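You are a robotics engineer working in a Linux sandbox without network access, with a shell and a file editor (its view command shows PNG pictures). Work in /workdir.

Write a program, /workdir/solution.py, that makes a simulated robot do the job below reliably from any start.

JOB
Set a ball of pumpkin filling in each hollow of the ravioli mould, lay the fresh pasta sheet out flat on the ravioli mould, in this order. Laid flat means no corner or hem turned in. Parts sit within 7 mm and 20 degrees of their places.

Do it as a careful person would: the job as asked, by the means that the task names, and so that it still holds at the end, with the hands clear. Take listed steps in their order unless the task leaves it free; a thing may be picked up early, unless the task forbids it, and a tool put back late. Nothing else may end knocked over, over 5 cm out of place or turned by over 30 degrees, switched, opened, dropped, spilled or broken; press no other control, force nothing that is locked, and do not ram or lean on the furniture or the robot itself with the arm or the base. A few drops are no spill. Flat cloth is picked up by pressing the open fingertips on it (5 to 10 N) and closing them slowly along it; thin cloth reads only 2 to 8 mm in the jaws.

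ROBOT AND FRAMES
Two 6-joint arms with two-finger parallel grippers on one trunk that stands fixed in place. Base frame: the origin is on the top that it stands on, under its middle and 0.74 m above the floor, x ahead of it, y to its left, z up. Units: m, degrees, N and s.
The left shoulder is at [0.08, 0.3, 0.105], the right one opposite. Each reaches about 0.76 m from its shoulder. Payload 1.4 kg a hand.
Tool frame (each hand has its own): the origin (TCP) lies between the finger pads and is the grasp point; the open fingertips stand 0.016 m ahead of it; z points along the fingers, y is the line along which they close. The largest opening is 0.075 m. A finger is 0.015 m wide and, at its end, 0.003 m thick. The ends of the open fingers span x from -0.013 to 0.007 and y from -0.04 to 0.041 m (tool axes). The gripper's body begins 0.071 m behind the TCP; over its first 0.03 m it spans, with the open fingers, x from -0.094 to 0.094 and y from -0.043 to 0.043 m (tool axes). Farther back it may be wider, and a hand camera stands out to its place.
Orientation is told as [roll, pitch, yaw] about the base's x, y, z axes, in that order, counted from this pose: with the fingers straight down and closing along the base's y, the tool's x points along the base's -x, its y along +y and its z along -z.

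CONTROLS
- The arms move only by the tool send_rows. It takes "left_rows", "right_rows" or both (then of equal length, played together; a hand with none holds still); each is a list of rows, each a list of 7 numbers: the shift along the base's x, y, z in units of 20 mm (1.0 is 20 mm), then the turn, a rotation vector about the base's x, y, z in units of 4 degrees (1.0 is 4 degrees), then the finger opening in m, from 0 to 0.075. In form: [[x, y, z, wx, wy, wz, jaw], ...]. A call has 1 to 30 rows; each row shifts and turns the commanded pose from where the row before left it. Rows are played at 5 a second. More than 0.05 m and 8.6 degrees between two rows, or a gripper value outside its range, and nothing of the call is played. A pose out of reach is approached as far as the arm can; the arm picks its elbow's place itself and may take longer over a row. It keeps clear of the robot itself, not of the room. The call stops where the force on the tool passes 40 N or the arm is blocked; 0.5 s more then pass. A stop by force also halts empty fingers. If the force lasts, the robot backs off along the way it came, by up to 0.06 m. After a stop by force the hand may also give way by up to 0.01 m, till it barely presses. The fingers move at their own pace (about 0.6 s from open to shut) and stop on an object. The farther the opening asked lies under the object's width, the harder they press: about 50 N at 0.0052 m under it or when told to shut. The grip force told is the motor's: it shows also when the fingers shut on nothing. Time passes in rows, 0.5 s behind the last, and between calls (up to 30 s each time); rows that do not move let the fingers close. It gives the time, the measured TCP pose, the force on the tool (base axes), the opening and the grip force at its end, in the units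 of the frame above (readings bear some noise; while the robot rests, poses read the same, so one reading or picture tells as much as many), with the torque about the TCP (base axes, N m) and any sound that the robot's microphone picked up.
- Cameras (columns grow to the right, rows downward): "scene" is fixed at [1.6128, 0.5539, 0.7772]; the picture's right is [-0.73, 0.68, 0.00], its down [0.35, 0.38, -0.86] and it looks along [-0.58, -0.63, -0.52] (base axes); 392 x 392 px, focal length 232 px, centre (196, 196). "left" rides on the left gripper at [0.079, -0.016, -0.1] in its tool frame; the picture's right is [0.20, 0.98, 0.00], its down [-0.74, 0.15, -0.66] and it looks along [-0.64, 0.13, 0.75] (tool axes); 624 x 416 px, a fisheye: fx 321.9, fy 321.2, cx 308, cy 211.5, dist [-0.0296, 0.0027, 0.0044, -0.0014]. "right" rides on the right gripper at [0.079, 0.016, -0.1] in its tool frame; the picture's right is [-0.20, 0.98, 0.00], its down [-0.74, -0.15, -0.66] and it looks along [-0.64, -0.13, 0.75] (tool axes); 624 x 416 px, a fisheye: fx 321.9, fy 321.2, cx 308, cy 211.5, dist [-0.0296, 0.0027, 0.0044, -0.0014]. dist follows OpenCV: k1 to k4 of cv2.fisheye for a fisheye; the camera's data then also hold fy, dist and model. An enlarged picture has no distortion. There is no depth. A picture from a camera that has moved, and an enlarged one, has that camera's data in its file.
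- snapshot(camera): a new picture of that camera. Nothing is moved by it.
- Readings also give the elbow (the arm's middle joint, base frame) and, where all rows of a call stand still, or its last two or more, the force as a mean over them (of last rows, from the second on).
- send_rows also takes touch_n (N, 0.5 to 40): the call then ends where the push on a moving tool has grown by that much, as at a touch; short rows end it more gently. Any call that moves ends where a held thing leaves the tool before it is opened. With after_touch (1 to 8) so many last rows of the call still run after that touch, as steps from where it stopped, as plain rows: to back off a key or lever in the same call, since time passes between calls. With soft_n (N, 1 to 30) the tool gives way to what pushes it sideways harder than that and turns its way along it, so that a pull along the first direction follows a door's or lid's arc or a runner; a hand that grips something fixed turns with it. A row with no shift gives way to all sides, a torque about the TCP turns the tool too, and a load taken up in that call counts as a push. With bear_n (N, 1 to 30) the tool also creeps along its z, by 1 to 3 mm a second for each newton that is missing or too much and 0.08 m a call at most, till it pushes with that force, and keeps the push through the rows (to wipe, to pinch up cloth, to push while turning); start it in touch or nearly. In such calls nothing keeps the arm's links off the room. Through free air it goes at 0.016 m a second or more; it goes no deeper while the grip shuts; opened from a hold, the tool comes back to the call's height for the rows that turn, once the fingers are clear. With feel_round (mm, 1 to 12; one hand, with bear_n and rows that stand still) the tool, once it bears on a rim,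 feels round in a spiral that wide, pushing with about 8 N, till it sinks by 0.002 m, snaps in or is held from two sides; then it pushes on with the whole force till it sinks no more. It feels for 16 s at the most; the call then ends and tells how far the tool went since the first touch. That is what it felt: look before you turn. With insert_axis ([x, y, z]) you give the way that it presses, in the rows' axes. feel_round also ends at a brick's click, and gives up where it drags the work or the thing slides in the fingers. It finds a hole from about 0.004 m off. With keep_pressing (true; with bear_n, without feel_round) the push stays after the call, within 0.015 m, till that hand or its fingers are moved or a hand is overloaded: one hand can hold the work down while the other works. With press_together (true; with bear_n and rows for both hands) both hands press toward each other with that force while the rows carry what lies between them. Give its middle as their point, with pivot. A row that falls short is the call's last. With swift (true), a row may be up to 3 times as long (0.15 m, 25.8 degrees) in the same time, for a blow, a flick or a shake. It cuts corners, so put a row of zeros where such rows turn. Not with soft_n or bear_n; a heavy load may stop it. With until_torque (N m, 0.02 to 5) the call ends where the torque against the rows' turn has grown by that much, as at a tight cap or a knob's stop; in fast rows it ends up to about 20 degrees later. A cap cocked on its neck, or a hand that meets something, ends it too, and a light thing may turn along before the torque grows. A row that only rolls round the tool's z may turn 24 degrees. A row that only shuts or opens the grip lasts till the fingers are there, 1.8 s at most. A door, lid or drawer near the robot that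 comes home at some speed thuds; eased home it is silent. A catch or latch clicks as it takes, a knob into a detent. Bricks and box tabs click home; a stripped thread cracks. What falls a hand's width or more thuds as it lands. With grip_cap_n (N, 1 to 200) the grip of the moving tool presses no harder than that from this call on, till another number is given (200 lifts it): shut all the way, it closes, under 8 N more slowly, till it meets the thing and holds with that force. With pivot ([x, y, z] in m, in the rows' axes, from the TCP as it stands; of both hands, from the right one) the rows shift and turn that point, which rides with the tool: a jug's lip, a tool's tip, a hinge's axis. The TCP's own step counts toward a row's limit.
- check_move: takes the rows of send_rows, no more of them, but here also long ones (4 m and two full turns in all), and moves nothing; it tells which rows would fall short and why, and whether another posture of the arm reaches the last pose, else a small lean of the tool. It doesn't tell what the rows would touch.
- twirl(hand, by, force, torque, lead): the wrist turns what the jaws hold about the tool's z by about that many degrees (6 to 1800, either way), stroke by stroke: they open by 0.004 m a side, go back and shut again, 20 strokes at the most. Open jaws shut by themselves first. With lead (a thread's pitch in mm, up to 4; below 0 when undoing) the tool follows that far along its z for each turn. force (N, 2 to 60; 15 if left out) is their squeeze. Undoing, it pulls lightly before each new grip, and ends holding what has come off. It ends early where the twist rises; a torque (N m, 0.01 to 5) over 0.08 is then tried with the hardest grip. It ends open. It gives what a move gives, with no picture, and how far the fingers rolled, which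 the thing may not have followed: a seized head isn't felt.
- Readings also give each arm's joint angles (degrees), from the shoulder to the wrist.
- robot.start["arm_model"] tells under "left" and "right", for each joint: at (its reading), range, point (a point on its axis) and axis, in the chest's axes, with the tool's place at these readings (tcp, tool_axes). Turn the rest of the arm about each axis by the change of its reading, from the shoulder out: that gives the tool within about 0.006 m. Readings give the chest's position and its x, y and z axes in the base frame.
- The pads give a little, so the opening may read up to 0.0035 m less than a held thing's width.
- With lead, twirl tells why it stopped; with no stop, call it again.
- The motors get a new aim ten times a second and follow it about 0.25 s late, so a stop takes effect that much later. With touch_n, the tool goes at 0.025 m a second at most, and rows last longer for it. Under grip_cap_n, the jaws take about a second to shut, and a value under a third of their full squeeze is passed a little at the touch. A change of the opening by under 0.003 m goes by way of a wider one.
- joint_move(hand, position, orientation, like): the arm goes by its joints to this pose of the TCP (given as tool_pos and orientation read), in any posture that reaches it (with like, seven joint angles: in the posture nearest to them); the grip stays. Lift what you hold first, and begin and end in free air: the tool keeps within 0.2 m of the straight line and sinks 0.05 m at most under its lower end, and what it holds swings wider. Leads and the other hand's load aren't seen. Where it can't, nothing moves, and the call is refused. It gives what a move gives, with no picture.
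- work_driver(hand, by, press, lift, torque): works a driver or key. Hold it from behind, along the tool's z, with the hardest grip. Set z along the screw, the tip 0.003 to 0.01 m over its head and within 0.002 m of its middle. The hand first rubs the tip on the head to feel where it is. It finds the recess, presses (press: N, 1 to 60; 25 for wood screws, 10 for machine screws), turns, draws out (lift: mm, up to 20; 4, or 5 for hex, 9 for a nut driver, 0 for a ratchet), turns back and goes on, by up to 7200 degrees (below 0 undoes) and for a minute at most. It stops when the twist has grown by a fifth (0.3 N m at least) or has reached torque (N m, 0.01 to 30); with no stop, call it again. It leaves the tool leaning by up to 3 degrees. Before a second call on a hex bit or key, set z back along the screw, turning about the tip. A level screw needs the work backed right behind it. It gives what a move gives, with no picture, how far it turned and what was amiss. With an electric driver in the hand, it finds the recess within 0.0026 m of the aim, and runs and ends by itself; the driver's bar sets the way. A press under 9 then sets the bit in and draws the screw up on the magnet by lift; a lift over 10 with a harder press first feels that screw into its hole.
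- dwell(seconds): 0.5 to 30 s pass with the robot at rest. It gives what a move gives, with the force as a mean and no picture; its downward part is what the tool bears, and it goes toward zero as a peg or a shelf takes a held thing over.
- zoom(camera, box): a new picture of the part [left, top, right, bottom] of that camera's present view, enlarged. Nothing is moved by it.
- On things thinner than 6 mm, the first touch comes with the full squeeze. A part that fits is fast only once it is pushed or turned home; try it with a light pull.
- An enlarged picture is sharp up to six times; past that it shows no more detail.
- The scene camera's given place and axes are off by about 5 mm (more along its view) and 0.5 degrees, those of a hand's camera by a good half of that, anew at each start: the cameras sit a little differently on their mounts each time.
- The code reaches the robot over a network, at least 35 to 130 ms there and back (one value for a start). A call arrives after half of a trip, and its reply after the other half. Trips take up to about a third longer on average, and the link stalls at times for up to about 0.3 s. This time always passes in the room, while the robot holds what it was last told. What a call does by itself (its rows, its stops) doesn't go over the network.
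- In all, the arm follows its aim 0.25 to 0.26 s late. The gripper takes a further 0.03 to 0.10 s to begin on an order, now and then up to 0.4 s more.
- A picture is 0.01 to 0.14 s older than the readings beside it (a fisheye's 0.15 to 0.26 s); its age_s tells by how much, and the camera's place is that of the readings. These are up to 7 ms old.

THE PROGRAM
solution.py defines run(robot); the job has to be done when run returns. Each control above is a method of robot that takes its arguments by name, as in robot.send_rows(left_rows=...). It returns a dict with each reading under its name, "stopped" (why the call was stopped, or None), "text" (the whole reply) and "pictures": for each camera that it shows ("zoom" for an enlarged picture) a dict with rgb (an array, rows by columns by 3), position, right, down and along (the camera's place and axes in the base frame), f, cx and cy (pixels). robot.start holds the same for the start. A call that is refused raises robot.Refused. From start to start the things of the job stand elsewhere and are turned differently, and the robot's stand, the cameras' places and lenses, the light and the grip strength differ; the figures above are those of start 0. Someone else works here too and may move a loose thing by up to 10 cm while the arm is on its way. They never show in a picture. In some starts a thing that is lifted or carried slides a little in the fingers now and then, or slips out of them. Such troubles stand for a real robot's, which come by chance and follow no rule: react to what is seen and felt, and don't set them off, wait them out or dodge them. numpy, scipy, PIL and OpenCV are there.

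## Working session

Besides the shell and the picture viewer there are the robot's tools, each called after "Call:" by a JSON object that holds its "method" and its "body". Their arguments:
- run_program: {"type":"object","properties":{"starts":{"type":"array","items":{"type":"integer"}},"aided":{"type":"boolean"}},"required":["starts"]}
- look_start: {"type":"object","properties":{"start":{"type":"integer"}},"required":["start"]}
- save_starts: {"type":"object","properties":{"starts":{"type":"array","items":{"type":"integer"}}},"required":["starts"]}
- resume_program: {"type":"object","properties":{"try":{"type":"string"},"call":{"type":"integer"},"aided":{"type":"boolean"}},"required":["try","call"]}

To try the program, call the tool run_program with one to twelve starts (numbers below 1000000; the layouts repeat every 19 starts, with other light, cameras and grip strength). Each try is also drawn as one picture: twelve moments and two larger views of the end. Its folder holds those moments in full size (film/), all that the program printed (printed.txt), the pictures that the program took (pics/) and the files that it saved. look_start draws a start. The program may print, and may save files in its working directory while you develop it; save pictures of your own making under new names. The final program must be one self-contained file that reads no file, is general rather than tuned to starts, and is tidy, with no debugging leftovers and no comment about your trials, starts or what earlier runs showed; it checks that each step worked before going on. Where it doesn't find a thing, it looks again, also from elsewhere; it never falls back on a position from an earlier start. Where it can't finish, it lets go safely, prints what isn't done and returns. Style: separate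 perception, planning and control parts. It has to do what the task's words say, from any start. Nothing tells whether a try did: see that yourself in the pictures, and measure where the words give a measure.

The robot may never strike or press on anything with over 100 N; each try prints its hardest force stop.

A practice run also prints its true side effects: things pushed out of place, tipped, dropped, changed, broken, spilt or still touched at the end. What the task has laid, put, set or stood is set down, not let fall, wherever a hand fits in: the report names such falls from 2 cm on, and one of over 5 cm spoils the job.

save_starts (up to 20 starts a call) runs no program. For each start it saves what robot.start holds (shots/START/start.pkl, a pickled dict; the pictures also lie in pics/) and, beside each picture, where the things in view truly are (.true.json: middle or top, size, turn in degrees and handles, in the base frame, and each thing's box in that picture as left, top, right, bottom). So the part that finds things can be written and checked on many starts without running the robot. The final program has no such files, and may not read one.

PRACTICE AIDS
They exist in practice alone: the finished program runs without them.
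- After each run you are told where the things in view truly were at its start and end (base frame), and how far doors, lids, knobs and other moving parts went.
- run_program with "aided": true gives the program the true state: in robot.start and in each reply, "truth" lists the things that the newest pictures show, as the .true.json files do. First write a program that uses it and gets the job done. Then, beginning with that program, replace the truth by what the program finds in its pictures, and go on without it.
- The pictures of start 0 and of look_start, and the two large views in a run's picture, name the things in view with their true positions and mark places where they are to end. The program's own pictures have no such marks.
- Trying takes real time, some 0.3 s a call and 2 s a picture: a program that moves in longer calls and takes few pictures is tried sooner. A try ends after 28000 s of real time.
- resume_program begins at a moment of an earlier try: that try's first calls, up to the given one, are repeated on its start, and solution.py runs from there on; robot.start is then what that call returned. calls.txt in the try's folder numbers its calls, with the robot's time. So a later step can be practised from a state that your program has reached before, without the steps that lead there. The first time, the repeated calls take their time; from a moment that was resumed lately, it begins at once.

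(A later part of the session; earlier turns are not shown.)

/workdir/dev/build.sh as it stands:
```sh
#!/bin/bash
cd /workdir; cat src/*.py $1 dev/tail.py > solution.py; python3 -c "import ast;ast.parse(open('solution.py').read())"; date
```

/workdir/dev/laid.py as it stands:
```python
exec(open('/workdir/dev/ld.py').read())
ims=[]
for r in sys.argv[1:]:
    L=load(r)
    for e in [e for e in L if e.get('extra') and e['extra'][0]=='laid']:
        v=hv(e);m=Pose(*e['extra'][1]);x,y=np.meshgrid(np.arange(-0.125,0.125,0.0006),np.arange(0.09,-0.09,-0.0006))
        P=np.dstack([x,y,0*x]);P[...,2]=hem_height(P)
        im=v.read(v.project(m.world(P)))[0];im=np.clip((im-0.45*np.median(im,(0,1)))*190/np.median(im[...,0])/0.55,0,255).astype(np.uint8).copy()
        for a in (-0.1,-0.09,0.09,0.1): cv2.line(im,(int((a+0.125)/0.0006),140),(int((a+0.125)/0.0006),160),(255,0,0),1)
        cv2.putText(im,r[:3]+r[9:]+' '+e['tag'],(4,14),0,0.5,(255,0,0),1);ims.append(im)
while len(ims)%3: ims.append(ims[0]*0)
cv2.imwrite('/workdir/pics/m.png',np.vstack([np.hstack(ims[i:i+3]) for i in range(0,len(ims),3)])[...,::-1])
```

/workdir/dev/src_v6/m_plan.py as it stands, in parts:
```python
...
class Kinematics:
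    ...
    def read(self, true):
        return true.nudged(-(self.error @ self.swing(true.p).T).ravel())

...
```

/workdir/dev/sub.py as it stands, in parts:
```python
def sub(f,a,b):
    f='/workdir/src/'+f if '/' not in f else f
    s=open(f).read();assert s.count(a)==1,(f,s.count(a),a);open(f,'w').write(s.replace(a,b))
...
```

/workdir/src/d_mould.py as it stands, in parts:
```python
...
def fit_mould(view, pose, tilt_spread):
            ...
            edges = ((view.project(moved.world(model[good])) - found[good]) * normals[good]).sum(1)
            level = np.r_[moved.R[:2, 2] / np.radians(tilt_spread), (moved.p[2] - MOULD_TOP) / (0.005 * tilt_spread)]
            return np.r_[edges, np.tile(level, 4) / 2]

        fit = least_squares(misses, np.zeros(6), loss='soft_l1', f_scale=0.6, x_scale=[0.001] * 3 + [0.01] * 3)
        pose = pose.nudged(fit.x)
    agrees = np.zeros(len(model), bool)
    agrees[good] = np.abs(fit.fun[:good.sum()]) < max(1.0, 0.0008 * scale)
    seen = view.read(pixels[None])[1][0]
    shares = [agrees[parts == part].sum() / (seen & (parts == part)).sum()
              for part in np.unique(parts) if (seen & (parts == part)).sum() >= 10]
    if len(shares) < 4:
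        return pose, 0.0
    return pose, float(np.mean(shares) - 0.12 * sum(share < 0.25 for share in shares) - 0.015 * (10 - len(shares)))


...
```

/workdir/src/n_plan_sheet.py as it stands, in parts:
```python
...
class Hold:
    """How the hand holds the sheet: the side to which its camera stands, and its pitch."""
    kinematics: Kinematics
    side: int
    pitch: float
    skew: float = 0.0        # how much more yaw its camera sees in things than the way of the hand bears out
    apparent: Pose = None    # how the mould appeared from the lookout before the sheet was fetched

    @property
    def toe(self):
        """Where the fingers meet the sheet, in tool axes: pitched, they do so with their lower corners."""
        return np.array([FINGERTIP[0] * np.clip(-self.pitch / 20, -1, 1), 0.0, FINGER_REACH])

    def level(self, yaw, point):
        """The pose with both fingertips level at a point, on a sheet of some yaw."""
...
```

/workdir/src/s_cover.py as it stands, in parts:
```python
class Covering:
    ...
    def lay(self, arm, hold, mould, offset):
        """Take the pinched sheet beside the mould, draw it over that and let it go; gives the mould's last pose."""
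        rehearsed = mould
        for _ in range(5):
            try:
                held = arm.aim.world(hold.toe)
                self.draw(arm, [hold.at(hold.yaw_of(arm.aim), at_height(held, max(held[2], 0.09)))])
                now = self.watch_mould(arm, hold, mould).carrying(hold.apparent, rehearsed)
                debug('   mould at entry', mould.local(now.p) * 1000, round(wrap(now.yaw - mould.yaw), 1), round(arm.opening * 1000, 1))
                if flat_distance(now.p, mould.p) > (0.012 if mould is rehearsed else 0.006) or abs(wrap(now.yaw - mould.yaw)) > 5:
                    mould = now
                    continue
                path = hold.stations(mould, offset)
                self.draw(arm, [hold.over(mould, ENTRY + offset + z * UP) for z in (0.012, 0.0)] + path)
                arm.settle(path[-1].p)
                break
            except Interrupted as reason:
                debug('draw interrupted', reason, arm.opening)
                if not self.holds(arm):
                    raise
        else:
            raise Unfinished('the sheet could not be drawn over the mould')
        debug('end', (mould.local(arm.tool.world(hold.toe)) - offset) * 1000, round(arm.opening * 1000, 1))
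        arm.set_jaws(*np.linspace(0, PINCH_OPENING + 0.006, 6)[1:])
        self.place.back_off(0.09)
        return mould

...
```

View /workdir/pics/m.png

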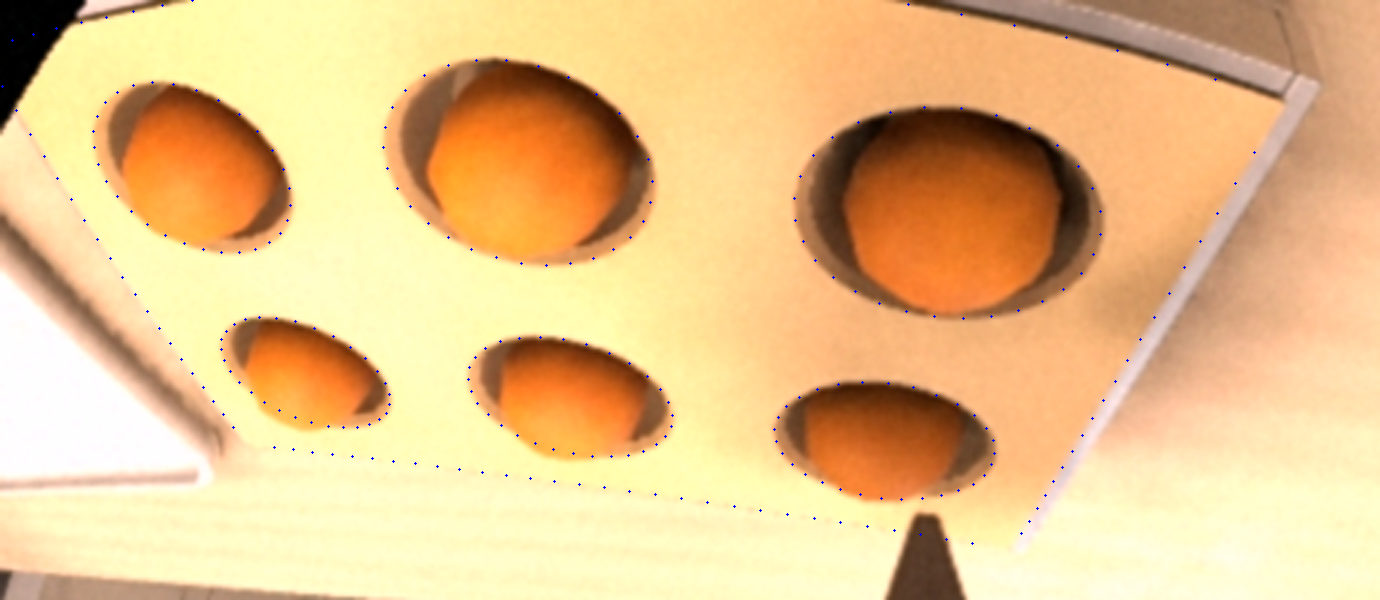

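```bash
cd /workdir && python3 - <<'E'
exec(open('dev/sub.py').read())
sub('src/d_mould.py',"""    seen = view.read(pixels[None])[1][0]
""","""    colours, seen = (values[0] for values in view.read(pixels[None]))
    seen &= rims | good | (colours[:, 0] < 0.98 * view.rgb[..., 0].max())      # an overexposed border shows no edge
""")
E
python3 /tmp/t10.py; echo; python3 /tmp/t9.py | cut -c1-150; sed -n '76,100p' runs/054_start94/calls.txt | cut -c1-60 | tr '\n' ';'; grep -B2 -A2 "no clear way" runs/054_start94/dbg.txt | cut -c1-150
```

```text
76 -15 0.85 0.92 | 77 0 0.85 0.72 | 78 -15 0.85 0.85 | 79 -21 0.81 0.92 | 82 -33 0.74 | 82 -33 0.61 | 82 -33 0.62 0.67 | 85 0 0.86 0.75 | 87 -30 0.71 | 87 -30 0.72 0.71 | 88 -6 0.81 0.90 | 89 -18 0.83 0.90 | 90 0 0.89 0.86 | 91 -24 0.87 0.79 | 91 -24 0.85 0.84 | 94 -24 0.88 0.89 | 58 0 0.87 0.88 | 62 -24 0.85 0.92 | 63 -33 0.86 0.78 | 67 -18 0.87 0.77 | 68 -30 0.85 0.64 | 69 -9 0.88 0.86 | 70 -18 0.86 0.90 | 72 -24 0.77 0.67 | 72 -21 0.65 0.72 | 73 -21 0.87 0.91 | 74 -3 0.77 0.80 | 75 -21 0.84 0.76 | 
76 173 near (-3,-1,-1):0.61 | all (-4,-1,-1):0.57 (-34,-31,90):0.77 (-65,-0,-1):0.09 (-33,32,89):-0.15 (24,-32,88):0.00
77 249 near (-7,4,0):0.61 | all (-7,4,0):0.61 (23,-27,-89):-0.62 (-37,-27,-88):-0.21 (-37,34,-90):0.22 (56,4,0):0.19
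78 227 near (-2,2,0):0.56 | all (-2,2,0):0.55 (29,-29,-89):0.39 (56,4,-2):0.00 (-32,-28,-90):0.44 (29,36,-90):0.00
79 247 near (-4,0,-0):0.67 | all (-4,0,-0):0.67 (-1,64,-2):-0.17 (58,-0,-2):0.00 (21,-34,86):0.00 (-34,-29,-90):0.67
82 225 near (2,-2,1):0.00 | all (2,-2,1):0.00 (-4,66,0):0.00 (24,-32,88):0.00 (-31,-33,-88):0.00 (56,-4,-4):0.00
85 236 near (-2,-3,0):0.81 | all (-2,-3,0):0.82 (-63,-3,0):0.08 (60,-4,-1):0.11 (30,-33,-90):-0.58 (32,26,90):-0.07
87 281 near (8,9,0):0.00 | all (8,9,0):0.00 (11,72,-1):0.00 (69,11,14):0.00 (-49,8,2):0.00 (35,-24,90):0.00
88 260 near (4,18,-1):0.56 | all (4,17,-1):0.58 (-56,20,-1):-0.06 (-26,-12,89):0.63 (-26,50,89):0.14 (62,14,-0):0.00
89 175 near (-1,2,-0):0.74 | all (-1,2,-0):0.72 (-31,-28,-90):0.45 (-60,5,0):-0.12 (25,-32,89):0.00 (58,-0,1):0.00
90 245 near (-4,10,0):0.71 | all (-4,10,0):0.70 (-66,10,0):-0.12 (59,10,-1):-0.31 (20,41,-86):-0.90 (25,-20,-89):-0.74
91 268 near (-9,-10,1):0.54 | all (-9,-10,1):0.54 (-7,54,-1):-0.21 (-39,-41,-89):0.69 (16,-48,90):0.00 (-68,-8,1):0.00
91 270 near (16,-16,2):0.00 | all (-42,-28,86):-0.10 (15,-15,2):0.00 (-12,6,82):0.00 (-42,-19,2):0.00 (10,-45,-18):0.00
94 298 near (-10,-9,-0):0.68 | all (-10,-9,-0):0.68 (-9,53,-1):-0.32 (-70,-2,-3):-0.13 (18,-41,89):0.00 (50,-12,-3):0.00
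45 208 near (-8,-16,1):0.75 | all (-37,-45,-89):0.71 (-8,-16,1):0.72 (-68,-11,0):-0.06 (-39,17,-89):-0.18 (-98,-41,-89):-0.08
76 70.6 s check_move;77 70.7 s check_move;78 70.9 s check_move;79 71.0 s check_move;80 71.1 s check_move;81 71.3 s check_move;82 71.5 s check_move;83 71.6 s check_move;84 71.7 s check_move;85 71.8 s check_move;86 72.0 s check_move;87 72.1 s check_move;88 72.3 s check_move;89 72.4 s check_move;90 72.6 s check_move;91 72.8 s check_move;92 72.8 s check_move;93 73.0 s check_move;94 73.2 s check_move;95 73.3 s check_move;96 73.5 s check_move;97 73.6 s check_move;98 73.7 s check_move;99 73.8 s check_move;100 73.9 s check_move;[7 8s] survey left [407.4  70.9  26. ] 23.4
[66 62s] put 3 err [0.2 0.  0.7]
[73 69s] interrupted no clear way
[154 105s] interrupted no clear way
[243 185s] survey left [409.5  70.3  26.6] 23.3
[243 185s] inspect [1 1 1 1 0 1] [1 1 1 1 0 1] 
```

```bash
cd /workdir && dev/build.sh && rm -rf dev/src_v7 && cp -r src dev/src_v7
```

```text
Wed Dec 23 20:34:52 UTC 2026
```

Call:
{"method": "run_program", "body": {"starts": [96,99,100,101,102,103,105,106,109,110,111,112]}}

```text
start 96: the program ran to its end; ended at 334 s after 304 calls; force stops 0; side effects: none; picture: runs/055_start96/film.png
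truly, at the start (base frame, m): ravioli mould middle [0.206, 0.22, 0.013], turned -95.0 degrees; pumpkin filling ball middle [0.104, 0.591, 0.018], turned -90.0 degrees; pumpkin filling ball middle [0.102, 0.52, 0.018], turned -137.0 degrees; pumpkin filling ball middle [0.092, 0.455, 0.018], turned 102.0 degrees; pumpkin filling ball middle [0.178, 0.579, 0.018], turned 169.0 degrees; pumpkin filling ball middle [0.175, 0.516, 0.018], turned 48.0 degrees; pumpkin filling ball middle [0.165, 0.45, 0.018], turned -98.0 degrees; fresh pasta sheet middle [0.131, -0.076, 0.016], its own corners [[0.069, 0.018, 0.001], [0.07, -0.172, 0.001], [0.191, -0.166, 0.029], [0.191, 0.018, 0.032]], 95% lying open; ravioli mould top [0.206, 0.22, 0.026], turned -95.0 degrees; pasta board middle [0.187, -0.112, 0.014], turned -109.0 degrees; white platter middle [0.136, 0.518, 0.006], turned -95.0 degrees
truly, at the end (base frame, m): ravioli mould middle [0.206, 0.22, 0.013], turned -95.0 degrees; fresh pasta sheet middle [0.205, 0.219, 0.032], its own corners [[0.146, 0.313, 0.028], [0.136, 0.13, 0.027], [0.265, 0.127, 0.027], [0.27, 0.303, 0.027]], 98% lying open; ravioli mould top [0.206, 0.22, 0.026], turned -95.0 degrees; white platter middle [0.136, 0.518, 0.006], turned -95.0 degrees; pasta board middle [0.187, -0.112, 0.014], turned -109.0 degrees

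start 99: the program ran to its end; ended at 249 s after 226 calls; force stops 0; side effects: none; picture: runs/055_start99/film.png
truly, at the start (base frame, m): ravioli mould middle [0.391, 0.091, 0.013], turned 53.0 degrees; pumpkin filling ball middle [0.254, -0.114, 0.018], turned -119.0 degrees; fresh pasta sheet middle [0.597, 0.287, 0.025], its own corners [[0.572, 0.177, 0.009], [0.704, 0.313, 0.001], [0.617, 0.396, 0.029], [0.487, 0.266, 0.029]], 99% lying open; ravioli mould top [0.391, 0.091, 0.026], turned 53.0 degrees; pasta board middle [0.569, 0.286, 0.014], turned 49.0 degrees; white platter middle [0.18, -0.133, 0.006], turned 43.0 degrees; red tape gun middle [0.554, 0.427, -0.216], turned 45.0 degrees
truly, at the end (base frame, m): ravioli mould middle [0.391, 0.091, 0.013], turned 53.0 degrees; pumpkin filling ball middle [0.455, 0.12, 0.021], turned 103.0 degrees; pumpkin filling ball middle [0.379, 0.022, 0.021], turned 32.0 degrees; pumpkin filling ball middle [0.404, 0.159, 0.021], turned -77.0 degrees; pumpkin filling ball middle [0.416, 0.072, 0.021], turned 29.0 degrees; pumpkin filling ball middle [0.326, 0.057, 0.021], turned -142.0 degrees; pumpkin filling ball middle [0.366, 0.11, 0.021], turned 77.0 degrees; fresh pasta sheet middle [0.392, 0.089, 0.032], its own corners [[0.385, -0.026, 0.027], [0.501, 0.124, 0.027], [0.397, 0.199, 0.029], [0.288, 0.054, 0.027]], 100% lying open; ravioli mould top [0.391, 0.091, 0.026], turned 53.0 degrees; white platter middle [0.18, -0.133, 0.006], turned 43.0 degrees

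start 100: the program ran to its end; ended at 356 s after 300 calls; force stops 0; side effects: none; picture: runs/055_start100/film.png
truly, at the start (base frame, m): ravioli mould middle [0.404, 0.093, 0.013], turned 61.0 degrees; pumpkin filling ball middle [0.252, -0.109, 0.018], turned -121.0 degrees; fresh pasta sheet middle [0.598, 0.286, 0.026], its own corners [[0.577, 0.172, 0.026], [0.704, 0.308, 0.001], [0.618, 0.396, 0.029], [0.497, 0.264, 0.001]], 99% lying open; ravioli mould top [0.404, 0.093, 0.026], turned 61.0 degrees; pasta board middle [0.595, 0.302, 0.014], turned 75.0 degrees; white platter middle [0.177, -0.126, 0.006], turned 42.0 degrees; red tape gun middle [0.554, 0.427, -0.216], turned 45.0 degrees
truly, at the end (base frame, m): ravioli mould middle [0.404, 0.093, 0.013], turned 61.0 degrees; pumpkin filling ball middle [0.46, 0.132, 0.021], turned 104.0 degrees; pumpkin filling ball middle [0.402, 0.026, 0.021], turned 34.0 degrees; pumpkin filling ball middle [0.433, 0.077, 0.021], turned -88.0 degrees; pumpkin filling ball middle [0.407, 0.163, 0.021], turned 15.0 degrees; pumpkin filling ball middle [0.344, 0.052, 0.021], turned -149.0 degrees; pumpkin filling ball middle [0.378, 0.107, 0.021], turned 79.0 degrees; fresh pasta sheet middle [0.403, 0.094, 0.032], its own corners [[0.411, -0.02, 0.027], [0.507, 0.143, 0.027], [0.394, 0.205, 0.028], [0.304, 0.048, 0.027]], 100% lying open; ravioli mould top [0.404, 0.093, 0.026], turned 61.0 degrees; white platter middle [0.177, -0.126, 0.006], turned 42.0 degrees

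start 101: the program ran to its end; ended at 325 s after 261 calls; force stops 0; side effects: none; picture: runs/055_start101/film.png
truly, at the start (base frame, m): ravioli mould middle [0.396, 0.1, 0.013], turned 42.0 degrees; fresh pasta sheet middle [0.598, 0.287, 0.024], its own corners [[0.578, 0.18, 0.001], [0.703, 0.309, 0.001], [0.617, 0.396, 0.029], [0.494, 0.266, 0.001]], 98% lying open; ravioli mould top [0.396, 0.1, 0.026], turned 42.0 degrees; pasta board middle [0.615, 0.334, 0.014], turned 76.0 degrees; white platter middle [0.183, -0.129, 0.006], turned 52.0 degrees
truly, at the end (base frame, m): ravioli mould middle [0.396, 0.1, 0.013], turned 42.0 degrees; pumpkin filling ball middle [0.463, 0.117, 0.021], turned 111.0 degrees; pumpkin filling ball middle [0.419, 0.077, 0.021], turned 48.0 degrees; pumpkin filling ball middle [0.422, 0.163, 0.021], turned -68.0 degrees; pumpkin filling ball middle [0.37, 0.031, 0.021], turned -1.0 degrees; pumpkin filling ball middle [0.376, 0.123, 0.021], turned -118.0 degrees; pumpkin filling ball middle [0.33, 0.081, 0.021], turned 78.0 degrees; fresh pasta sheet middle [0.396, 0.101, 0.032], its own corners [[0.379, -0.012, 0.026], [0.507, 0.127, 0.026], [0.41, 0.211, 0.025], [0.289, 0.073, 0.027]], 100% lying open; ravioli mould top [0.396, 0.1, 0.026], turned 42.0 degrees; white platter middle [0.183, -0.129, 0.006], turned 52.0 degrees

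start 102: the program ran to its end; ended at 353 s after 311 calls; force stops 0; side effects: none; picture: runs/055_start102/film.png
truly, at the start (base frame, m): ravioli mould middle [0.387, 0.077, 0.013], turned 31.0 degrees; pumpkin filling ball middle [0.255, -0.112, 0.018], turned -121.0 degrees; fresh pasta sheet middle [0.597, 0.287, 0.027], its own corners [[0.577, 0.172, 0.029], [0.703, 0.311, 0.001], [0.617, 0.396, 0.029], [0.488, 0.266, 0.019]], 100% lying open; ravioli mould top [0.387, 0.077, 0.026], turned 31.0 degrees; pasta board middle [0.591, 0.29, 0.014], turned 60.0 degrees; white platter middle [0.18, -0.128, 0.006], turned 42.0 degrees
truly, at the end (base frame, m): ravioli mould middle [0.387, 0.077, 0.013], turned 31.0 degrees; pumpkin filling ball middle [0.457, 0.081, 0.021], turned 95.0 degrees; pumpkin filling ball middle [0.424, 0.135, 0.021], turned 50.0 degrees; pumpkin filling ball middle [0.404, 0.049, 0.021], turned -85.0 degrees; pumpkin filling ball middle [0.35, 0.016, 0.021], turned -14.0 degrees; pumpkin filling ball middle [0.372, 0.102, 0.021], turned -133.0 degrees; pumpkin filling ball middle [0.319, 0.071, 0.021], turned 64.0 degrees; fresh pasta sheet middle [0.383, 0.078, 0.032], its own corners [[0.352, -0.028, 0.024], [0.495, 0.089, 0.026], [0.411, 0.184, 0.022], [0.276, 0.065, 0.026]], 100% lying open; ravioli mould top [0.387, 0.077, 0.026], turned 31.0 degrees; white platter middle [0.18, -0.128, 0.006], turned 42.0 degrees

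start 103: the program ran to its end; ended at 284 s after 281 calls; force stops 0; side effects: none; picture: runs/055_start103/film.png
truly, at the start (base frame, m): ravioli mould middle [0.403, 0.08, 0.013], turned 42.0 degrees; pumpkin filling ball middle [0.156, -0.21, 0.018], turned 50.0 degrees; pumpkin filling ball middle [0.203, -0.158, 0.018], turned 2.0 degrees; pumpkin filling ball middle [0.253, -0.114, 0.018], turned -118.0 degrees; pumpkin filling ball middle [0.107, -0.153, 0.018], turned -51.0 degrees; pumpkin filling ball middle [0.15, -0.107, 0.018], turned -173.0 degrees; pumpkin filling ball middle [0.2, -0.063, 0.018], turned 42.0 degrees; fresh pasta sheet middle [0.596, 0.287, 0.019], its own corners [[0.571, 0.176, 0.001], [0.706, 0.31, 0.001], [0.619, 0.395, 0.029], [0.488, 0.265, 0.029]], 96% lying open; ravioli mould top [0.403, 0.08, 0.026], turned 42.0 degrees; pasta board middle [0.553, 0.316, 0.014], turned 57.0 degrees; white platter middle [0.179, -0.134, 0.006], turned 44.0 degrees
truly, at the end (base frame, m): ravioli mould middle [0.403, 0.08, 0.013], turned 42.0 degrees; pumpkin filling ball middle [0.469, 0.098, 0.021], turned 103.0 degrees; pumpkin filling ball middle [0.423, 0.056, 0.021], turned 41.0 degrees; pumpkin filling ball middle [0.378, 0.014, 0.021], turned -94.0 degrees; pumpkin filling ball middle [0.382, 0.102, 0.021], turned -127.0 degrees; pumpkin filling ball middle [0.335, 0.061, 0.021], turned 68.0 degrees; fresh pasta sheet middle [0.397, 0.077, 0.032], its own corners [[0.377, -0.036, 0.027], [0.509, 0.099, 0.028], [0.415, 0.186, 0.025], [0.288, 0.057, 0.026]], 100% lying open; ravioli mould top [0.403, 0.08, 0.026], turned 42.0 degrees; white platter middle [0.179, -0.134, 0.006], turned 44.0 degrees

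start 105: the program ran to its end; ended at 355 s after 284 calls; force stops 0; side effects: none; picture: runs/055_start105/film.png
truly, at the start (base frame, m): ravioli mould middle [0.4, 0.097, 0.013], turned 43.0 degrees; pumpkin filling ball middle [0.176, -0.216, 0.018], turned 55.0 degrees; pumpkin filling ball middle [0.218, -0.159, 0.018], turned 7.0 degrees; pumpkin filling ball middle [0.264, -0.112, 0.018], turned -113.0 degrees; pumpkin filling ball middle [0.122, -0.163, 0.018], turned -46.0 degrees; pumpkin filling ball middle [0.161, -0.113, 0.018], turned -168.0 degrees; pumpkin filling ball middle [0.207, -0.065, 0.018], turned 47.0 degrees; fresh pasta sheet middle [0.597, 0.287, 0.019], its own corners [[0.572, 0.176, 0.001], [0.707, 0.311, 0.001], [0.619, 0.395, 0.029], [0.489, 0.265, 0.029]], 97% lying open; ravioli mould top [0.4, 0.097, 0.026], turned 43.0 degrees; pasta board middle [0.567, 0.333, 0.014], turned 50.0 degrees; white platter middle [0.192, -0.138, 0.006], turned 49.0 degrees
truly, at the end (base frame, m): ravioli mould middle [0.4, 0.097, 0.013], turned 43.0 degrees; pumpkin filling ball middle [0.467, 0.118, 0.021], turned 108.0 degrees; pumpkin filling ball middle [0.422, 0.075, 0.021], turned 45.0 degrees; pumpkin filling ball middle [0.424, 0.161, 0.021], turned -69.0 degrees; pumpkin filling ball middle [0.38, 0.12, 0.021], turned -121.0 degrees; pumpkin filling ball middle [0.329, 0.076, 0.021], turned 75.0 degrees; fresh pasta sheet middle [0.4, 0.094, 0.031], its own corners [[0.408, -0.017, 0.016], [0.502, 0.142, 0.024], [0.391, 0.203, 0.02], [0.302, 0.047, 0.025]], 100% lying open; ravioli mould top [0.4, 0.097, 0.026], turned 43.0 degrees; white platter middle [0.192, -0.138, 0.006], turned 49.0 degrees
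Not done: the sheet is not seen to lie flat on the middle of the mould

start 106: the program ran to its end; ended at 366 s after 290 calls; force stops 0; side effects: none; picture: runs/055_start106/film.png
truly, at the start (base frame, m): ravioli mould middle [0.371, 0.086, 0.013], turned 33.0 degrees; pumpkin filling ball middle [0.253, -0.102, 0.018], turned -117.0 degrees; fresh pasta sheet middle [0.596, 0.288, 0.023], its own corners [[0.571, 0.178, 0.001], [0.705, 0.313, 0.001], [0.617, 0.396, 0.029], [0.487, 0.266, 0.026]], 99% lying open; ravioli mould top [0.371, 0.086, 0.026], turned 33.0 degrees; pasta board middle [0.597, 0.33, 0.014], turned 45.0 degrees; white platter middle [0.179, -0.124, 0.006], turned 46.0 degrees
truly, at the end (base frame, m): ravioli mould middle [0.371, 0.086, 0.013], turned 33.0 degrees; pumpkin filling ball middle [0.44, 0.093, 0.021], turned 101.0 degrees; pumpkin filling ball middle [0.389, 0.06, 0.021], turned 38.0 degrees; pumpkin filling ball middle [0.338, 0.025, 0.021], turned -99.0 degrees; pumpkin filling ball middle [0.407, 0.145, 0.021], turned 11.0 degrees; pumpkin filling ball middle [0.354, 0.111, 0.021], turned -127.0 degrees; pumpkin filling ball middle [0.303, 0.078, 0.021], turned 67.0 degrees; fresh pasta sheet middle [0.37, 0.087, 0.032], its own corners [[0.335, -0.022, 0.026], [0.483, 0.094, 0.026], [0.401, 0.193, 0.025], [0.26, 0.077, 0.027]], 100% lying open; ravioli mould top [0.371, 0.086, 0.026], turned 33.0 degrees

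start 109: the program ran to its end; ended at 373 s after 329 calls; force stops 0; side effects: none; picture: runs/055_start109/film.png
truly, at the start (base frame, m): ravioli mould middle [0.192, 0.179, 0.013], turned -86.0 degrees; pumpkin filling ball middle [0.091, 0.585, 0.018], turned -84.0 degrees; pumpkin filling ball middle [0.096, 0.514, 0.018], turned -132.0 degrees; pumpkin filling ball middle [0.092, 0.448, 0.018], turned 108.0 degrees; pumpkin filling ball middle [0.167, 0.58, 0.018], turned 174.0 degrees; pumpkin filling ball middle [0.169, 0.517, 0.018], turned 53.0 degrees; pumpkin filling ball middle [0.166, 0.45, 0.018], turned -93.0 degrees; fresh pasta sheet middle [0.131, -0.075, 0.018], its own corners [[0.069, 0.02, 0.001], [0.071, -0.17, 0.001], [0.192, -0.166, 0.029], [0.191, 0.014, 0.015]], 97% lying open; ravioli mould top [0.192, 0.179, 0.026], turned -86.0 degrees; pasta board middle [0.187, -0.12, 0.014], turned -88.0 degrees; white platter middle [0.13, 0.515, 0.006], turned -90.0 degrees
truly, at the end (base frame, m): ravioli mould middle [0.192, 0.179, 0.013], turned -86.0 degrees; fresh pasta sheet middle [0.193, 0.177, 0.032], its own corners [[0.121, 0.264, 0.03], [0.138, 0.078, 0.028], [0.265, 0.094, 0.026], [0.241, 0.273, 0.027]], 98% lying open; ravioli mould top [0.192, 0.179, 0.026], turned -86.0 degrees; white platter middle [0.13, 0.515, 0.006], turned -90.0 degrees

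start 110: the program ran to its end; ended at 397 s after 335 calls; force stops 0; side effects: none; picture: runs/055_start110/film.png
truly, at the start (base frame, m): ravioli mould middle [0.395, 0.079, 0.013], turned 60.0 degrees; pumpkin filling ball middle [0.164, -0.217, 0.018], turned 50.0 degrees; pumpkin filling ball middle [0.211, -0.164, 0.018], turned 3.0 degrees; pumpkin filling ball middle [0.261, -0.12, 0.018], turned -118.0 degrees; pumpkin filling ball middle [0.115, -0.16, 0.018], turned -51.0 degrees; pumpkin filling ball middle [0.158, -0.114, 0.018], turned -172.0 degrees; pumpkin filling ball middle [0.207, -0.07, 0.018], turned 42.0 degrees; fresh pasta sheet middle [0.597, 0.287, 0.021], its own corners [[0.573, 0.177, 0.001], [0.707, 0.313, 0.002], [0.618, 0.395, 0.029], [0.489, 0.265, 0.022]], 96% lying open; ravioli mould top [0.395, 0.079, 0.026], turned 60.0 degrees; pasta board middle [0.599, 0.339, 0.014], turned 36.0 degrees; white platter middle [0.187, -0.141, 0.006], turned 45.0 degrees
truly, at the end (base frame, m): ravioli mould middle [0.396, 0.08, 0.013], turned 60.0 degrees; pumpkin filling ball middle [0.454, 0.12, 0.021], turned 105.0 degrees; pumpkin filling ball middle [0.426, 0.063, 0.021], turned -88.0 degrees; pumpkin filling ball middle [0.4, 0.149, 0.021], turned -21.0 degrees; pumpkin filling ball middle [0.341, 0.043, 0.023], turned -139.0 degrees; pumpkin filling ball middle [0.369, 0.096, 0.021], turned 78.0 degrees; fresh pasta sheet middle [0.398, 0.083, 0.032], its own corners [[0.42, -0.028, 0.024], [0.495, 0.141, 0.025], [0.377, 0.191, 0.025], [0.306, 0.025, 0.027]], 100% lying open; ravioli mould top [0.396, 0.08, 0.026], turned 60.0 degrees; white platter middle [0.187, -0.141, 0.006], turned 45.0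 degrees

start 111: the program ran to its end; ended at 316 s after 286 calls; force stops 0; side effects: none; picture: runs/055_start111/film.png
truly, at the start (base frame, m): ravioli mould middle [0.411, 0.093, 0.013], turned 28.0 degrees; pumpkin filling ball middle [0.246, -0.094, 0.018], turned -112.0 degrees; fresh pasta sheet middle [0.597, 0.287, 0.027], its own corners [[0.573, 0.18, 0.001], [0.711, 0.307, 0.029], [0.618, 0.394, 0.017], [0.487, 0.266, 0.028]], 100% lying open; ravioli mould top [0.411, 0.093, 0.026], turned 28.0 degrees; pasta board middle [0.607, 0.298, 0.014], turned 29.0 degrees; white platter middle [0.175, -0.122, 0.006], turned 51.0 degrees
truly, at the end (base frame, m): ravioli mould middle [0.411, 0.093, 0.013], turned 28.0 degrees; pumpkin filling ball middle [0.48, 0.094, 0.021], turned 109.0 degrees; pumpkin filling ball middle [0.452, 0.15, 0.021], turned 68.0 degrees; pumpkin filling ball middle [0.371, 0.036, 0.021], turned -87.0 degrees; pumpkin filling ball middle [0.425, 0.064, 0.021], turned -25.0 degrees; pumpkin filling ball middle [0.397, 0.12, 0.021], turned -114.0 degrees; pumpkin filling ball middle [0.342, 0.09, 0.021], turned 84.0 degrees; fresh pasta sheet middle [0.409, 0.093, 0.032], its own corners [[0.36, -0.01, 0.027], [0.522, 0.083, 0.027], [0.456, 0.193, 0.027], [0.298, 0.101, 0.027]], 100% lying open; ravioli mould top [0.411, 0.093, 0.026], turned 28.0 degrees

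start 112: the program ran to its end; ended at 492 s after 1040 calls; force stops 0; side effects: none; picture: runs/055_start112/film.png
truly, at the start (base frame, m): ravioli mould middle [0.388, 0.069, 0.013], turned 29.0 degrees; pumpkin filling ball middle [0.254, -0.12, 0.018], turned -119.0 degrees; fresh pasta sheet middle [0.597, 0.287, 0.023], its own corners [[0.576, 0.18, 0.001], [0.703, 0.305, 0.004], [0.617, 0.395, 0.024], [0.487, 0.265, 0.029]], 99% lying open; ravioli mould top [0.388, 0.069, 0.026], turned 29.0 degrees; pasta board middle [0.558, 0.304, 0.014], turned 14.0 degrees; white platter middle [0.18, -0.138, 0.006], turned 43.0 degrees
truly, at the end (base frame, m): ravioli mould middle [0.388, 0.069, 0.013], turned 29.0 degrees; pumpkin filling ball middle [0.456, 0.071, 0.021], turned 98.0 degrees; pumpkin filling ball middle [0.403, 0.041, 0.021], turned -21.0 degrees; pumpkin filling ball middle [0.428, 0.126, 0.021], turned -138.0 degrees; pumpkin filling ball middle [0.349, 0.011, 0.021], turned 17.0 degrees; pumpkin filling ball middle [0.373, 0.096, 0.021], turned 171.0 degrees; pumpkin filling ball middle [0.319, 0.066, 0.021], turned 71.0 degrees; fresh pasta sheet middle [0.388, 0.069, 0.032], its own corners [[0.334, -0.033, 0.027], [0.502, 0.056, 0.027], [0.438, 0.168, 0.029], [0.28, 0.08, 0.027]], 100% lying open; ravioli mould top [0.388, 0.069, 0.026], turned 29.0 degrees; white platter middle [0.18, -0.138, 0.006], turned 43.0 degrees
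```

```bash
cd /workdir; for s in 103 105 110 102; do echo "== $s"; sed -n '/hold left/,$p' runs/055_start$s/dbg.txt | grep -v -E "stops so far| hem |survey|bears|nudged" | sed -E 's/ +/ /g' | cut -c1-120; done; grep -h -E "apparent|at entry" runs/055*/dbg.txt | sed -E 's/^\[[^]]*\] +//; s/ +/ /g; s/mould at entry/E/; s/apparent/\nA/' | tr '\n' ' ' | sed 's/ A/\nA/g'; echo; grep -v -E "stops so far| hem |bears|nudged" runs/055_start112/dbg.txt | head -40 | cut -c1-130
```

```text
== 103
[221 196s] hold left 1 -12 [12, 0, 0, 0, 0, 0, 0]
[227 205s] lane [401.8 70.1 30.5] -138.0 skew -1.5 [-2.7 0.1 -0.8]
[233 211s] apparent [-7.2 0. 0. ] 0.0
[245 222s] touch -2.5 [67.7 -1.4 11.9] -0.9
[248 233s] pinched 3.1
[250 240s] resync [-3. -2.1 -2.8] [-0.2 0.6 -0.2]
[252 240s] mould at entry [-1.2 0.4 0. ] 0.2 3.1
[256 253s] end [56.4 -0.1 12.8] 3.1
[261 259s] laid [ 1.4 -0.3] 5 12 
[263 262s] resync [2.1 1.3 3.6] [ 0.2 -0.5 -0. ]
[269 268s] nudge [68.9 0. 0. ] [11.6 0. 0. ] 0 0 [69.4 -0.7 2.3] [ 2.7 -1.6 10.4]
[275 275s] resync [-0.1 -2.9 -3.9] [0.4 0.1 0.5]
[277 276s] laid [ 2.8 -2. ] 5 65 
== 105
[175 198s] hold left 1 -21 [4, 0, 0, 0, 0, 0, 0]
[181 208s] lane [405.3 99.5 26.1] -137.0 skew -2.7 [ 3.2 -0.2 -1.8]
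[187 215s] apparent [-0.3 -1.8 0. ] -0.3
[202 230s] touch 3.7 [67.4 -2.6 5.7] -1.0
[205 241s] pinched 2.2
[208 248s] mould not seen at entry
[210 251s] mould not seen at entry
[212 256s] mould not seen at entry
[212 256s] draw interrupted the mould is not in sight 0.0022
[215 260s] mould at entry [-1.4 0. 0. ] 0.4 2.2
[219 273s] end [57.3 -0.1 12.6] 2.2
[224 280s] laid [ 7.7 -11.4] 16 587 
[231 289s] nudge [73.5 0. 0. ] [10. 0. 0.] 0 0 [72.6 -1.1 3.5] [ 3.4 -3.4 10.5]
[237 295s] laid [ 9. -12.5] 16 468 
[243 304s] nudge [ 1.7 32. 0. ] [-3.7 13. 0. ] -10 59 [ 1.7 31. 5.4] [ 2.4 -2.8 8. ]
[249 311s] resync [ 0.7 1.9 -4.4] [ 0.4 -0. -0.4]
[251 312s] laid [ 7.8 -9.1] 17 574 
[253 316s] resync [-2.6 -1.6 6. ] [-0.8 -0.1 0.4]
[259 322s] nudge [-27.1 35.4 0. ] [-12.7 14.8 0. ] 0 0 [-27.8 35. 2.9] [ 3.7 -3.1 11. ]
[262 327s] ! ['left hand out of reach, approached as far as the arm can: row 4 (row 4: joint 4 at its end (1 is at the s
[262 327s] nudge interrupted out of reach
[266 331s] laid [-5.4 -2. ] 0 841 
[273 340s] nudge [70.1 0. 0. ] [11.7 0. 0. ] 0 0 [69.1 -1.2 3.6] [ 2.5 -1.9 11.6]
[280 348s] laid [3. 0.] 13 799 
== 110
[212 237s] hold left 1 -24 [0, 0, 0, 0, 0, 0, 0]
[218 246s] lane [398.4 77. 28.6] -119.9 skew -4.4 [-0.1 0. -1.8]
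[224 252s] apparent [-8.3 -0.9 0. ] -0.3
[237 265s] touch 0.7 [66.3 -2.2 8.7] -0.8
[240 272s] pinched 0.0
[245 277s] sheet [620.4 326.9] -139.5 footing 15 
[245 277s] rock 3.0
[246 277s] hold left 1 -24 [0, 0, 0, 0, 0, 0, 0]
[252 287s] lane [398.2 76.8 28.3] -119.9 skew -4.4 [ 0.2 -0. -1.5]
[258 292s] apparent [-8.3 -0.7 0. ] -0.4
[272 306s] touch 1.3 [67. -2.7 8.1] -0.8
[275 312s] pinched 2.4
[278 320s] mould at entry [0.1 0.2 0. ] 0.1 2.4
[284 335s] end [57.5 0.1 12.9] 2.0
[289 341s] laid [ 9.4 -8.4] 15 608 
[296 350s] nudge [73.5 0. 0. ] [10. 0. 0.] 0 0 [73.1 0.2 2.3] [ 2.5 -2.6 10. ]
[303 357s] laid [ 10.7 -12.1] 14 313 
[311 367s] nudge [ 2.5 32.4 0. ] [-5.5 12.5 0. ] -10 59 [ 1.9 32.5 1.9] [ 3.1 -2.2 12. ]
[318 375s] laid [-2.5 -3.2] 4 43 
[325 384s] nudge [-1.2 41.3 0. ] [3.8 4.9 0. ] 0 59 [-1.6 41.3 2.2] [ 3.7 -3.1 8. ]
[331 389s] laid [-3.2 1.2] 7 35 
== 102
[202 204s] hold left 1 -18 [12, 0, 0, 0, 0, 0, 0]
[204 211s] resync [-1.1 0.4 -4. ] [ 0.2 0.3 -0.2]
[209 215s] lane [393.8 75.1 26.7] -149.2 skew -4.6 [ 0.8 -0.1 -1.5]
[211 218s] resync [ 1.1 -3.5 4. ] [-0.5 -0.2 0.2]
[216 222s] apparent [-5.4 -2.8 0. ] 0.1
[218 226s] resync [-0.1 4.3 -0.1] [ 0.7 0.1 -0.3]
[230 237s] touch 1.5 [67.3 -0.6 7.9] -1.2
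[233 244s] pinched 2.1
[234 246s] resync [ 0.7 -3. -5.7] [-0.7 0.5 -0.4]
[237 251s] mould at entry [-0.2 -0.1 0. ] -0.0 2.0
[242 266s] end [57.3 -0.2 13.2] 1.8
[247 272s] laid [ 6.9 -14. ] 18 429 
[256 284s] nudge [73.5 0. 0. ] [10. 0. 0.] 0 0 [75.5 -1.3 2.8] [ 2.7 -3.6 11.8]
[263 291s] laid [ 10. -16.8] 20 390 
[271 302s] nudge [ 2.6 27.7 0. ] [-5.5 17.4 0. ] -10 59 [ 4.1 27.3 3.3] [ 4.2 -2. 8. ]
[278 310s] laid [ 1. -4.5] 16 331 
[285 319s] nudge [-3. 40. 0.] [9.1 5.9 0. ] -10 59 [-1.6 40.1 5.4] [ 2.1 -2.1 8. ]
[291 326s] laid [ 2.1 -3.8] 13 221 
[299 336s] nudge [-2.5 40.7 0. ] [8.2 5.4 0. ] -10 59 [-1.6 39. 5.3] [ 3. -3. 11.7]
[305 344s] resync [-1. -0.8 4.2] [ 0.5 -0.9 -0.1]
[307 345s] laid [ 2.7 -1.9] 10 141 

A [0. 0. 0.] 0.0 mould not seen at entry mould not seen at entry mould not seen at entry mould not seen at entry mould not seen at entry mould not seen at entry mould not seen at entry mould not seen at entry mould not seen at entry mould not seen at entry mould not seen at entry mould not seen at entry mould not seen at entry mould not seen at entry E [4.7 1.7 0. ] 0.1 2.5 
A [3.4 0.1 0. ] -0.2 E [-0.4 0.1 0. ] 0.1 1.9 
A [-5.4 -2.8 0. ] 0.1 E [-0.2 -0.1 0. ] -0.0 2.0 
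A [-7.2 0. 0. ] 0.0 E [-1.2 0.4 0. ] 0.2 3.1 
A [-0.3 -1.8 0. ] -0.3 mould not seen at entry mould not seen at entry mould not seen at entry E [-1.4 0. 0. ] 0.4 2.2 
A [10.2 4.4 0. ] -0.3 mould not seen at entry mould not seen at entry E [-2. 0.1 0. ] 0.1 2.7 
A [-5.7 -0.1 0. ] -0.0 E [ 0. -0.6 0. ] 0.1 3.1 
A [-8.3 -0.9 0. ] -0.3 
A [-8.3 -0.7 0. ] -0.4 E [0.1 0.2 0. ] 0.1 2.4 
A [-4.8 -0.9 0. ] 0.1 E [0.1 0.2 0. ] 0.0 2.8 
A [-4.1 -1.7 0. ] -0.6 E [-0.2 1.7 0. ] 0.2 2.8 
A [-10.4 -1.2 0. ] -0.0 E [ 0.5 -0.3 0. ] 0.2 3.4 
A [0. 0. 0.] 0.0 E [-1.5 0.3 0. ] -0.2 2.0 
[7 8s] gains [103.5 100.  101.8]
[7 8s] survey left [388.9  66.5  26. ] 31.9
[7 8s] inspect [0 0 0 0 0 0] [0 1 1 1 1 1] 
[66 65s] take failed left [ 111.6 -132.4   18. ] pitch -4 49.7
[120 118s] take failed left [ 218.3 -141.    18. ] pitch -12 49.7
[350 162s] gains [ 98.7 100.  100.8]
[350 162s] survey right [382.7  82.9  26. ] 29.9
[350 162s] inspect [1 1 0 1 0 1] [1 1 1 1 1 1] 
[662 162s] no stance [  65.7 -178.8   18. ]
[876 285s] no stance [ 114.4 -238.7   18. ]
[910 329s] take failed left [ 164.6 -185.4   18. ] pitch -20 50.0
[941 359s] survey left [388.1  65.1  26. ] 31.8
[941 359s] inspect [1 1 1 1 1 1] [1 1 0 1 0 1] 
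[945 366s] sheet [600.7 290.8] -132.1 footing -26 
[955 379s] slide [-4. 44.] True [-2.2  1.5  1.3]
[961 388s] resync [-1.8 -0.  -3.6] [-0.1  0.4  0.3]
[963 389s] sheet [592.1 311.3] -151.6 footing 24 
[964 389s] hold left 1 -9 [16, 8, 0, 0, 0, 0, 0]
[970 402s] lane [385.3  62.7  26.9] -150.5 skew 2.2 [-2.5 -0.2 -0.2]
[973 404s] survey left [387.5  65.   25.2] -148.3
[976 407s]    apparent [-4.1 -1.7  0. ] -0.6
[990 421s] touch -0.7 [67.8 -2.6 10.1] -3.1
[991 423s] ! ['stopped in row 4 (left hand): the held thing left the tool; the commanded pose is now the measured one'] [0.5286, 0
[993 426s] pinched 2.8
[996 433s]    mould at entry [-0.2  1.7  0. ] 0.2 2.8
[1000 445s] end [57.   0.5 13. ] 2.8
[1005 451s] laid [0.  5.9] 0 0  
[1013 461s] nudge [67.5  0.   0. ] [13.  0.  0.] 0 0 [68.4 -0.6  0.9] [ 1.1 -1.5 10.8]
[1020 468s] laid [2.  7.1] -2 3  
[1029 478s] nudge [  1.  -37.4   0. ] [-2.2 -8.1  0. ] 0 59 [  0.7 -38.1  -0.2] [ 2.2 -2.  15.8]
[1036 484s] laid [0.2 1. ] 0 45  
```

```bash
cd /workdir && python3 dev/laid.py 055_start103 055_start105
```

```text
(no output)
```

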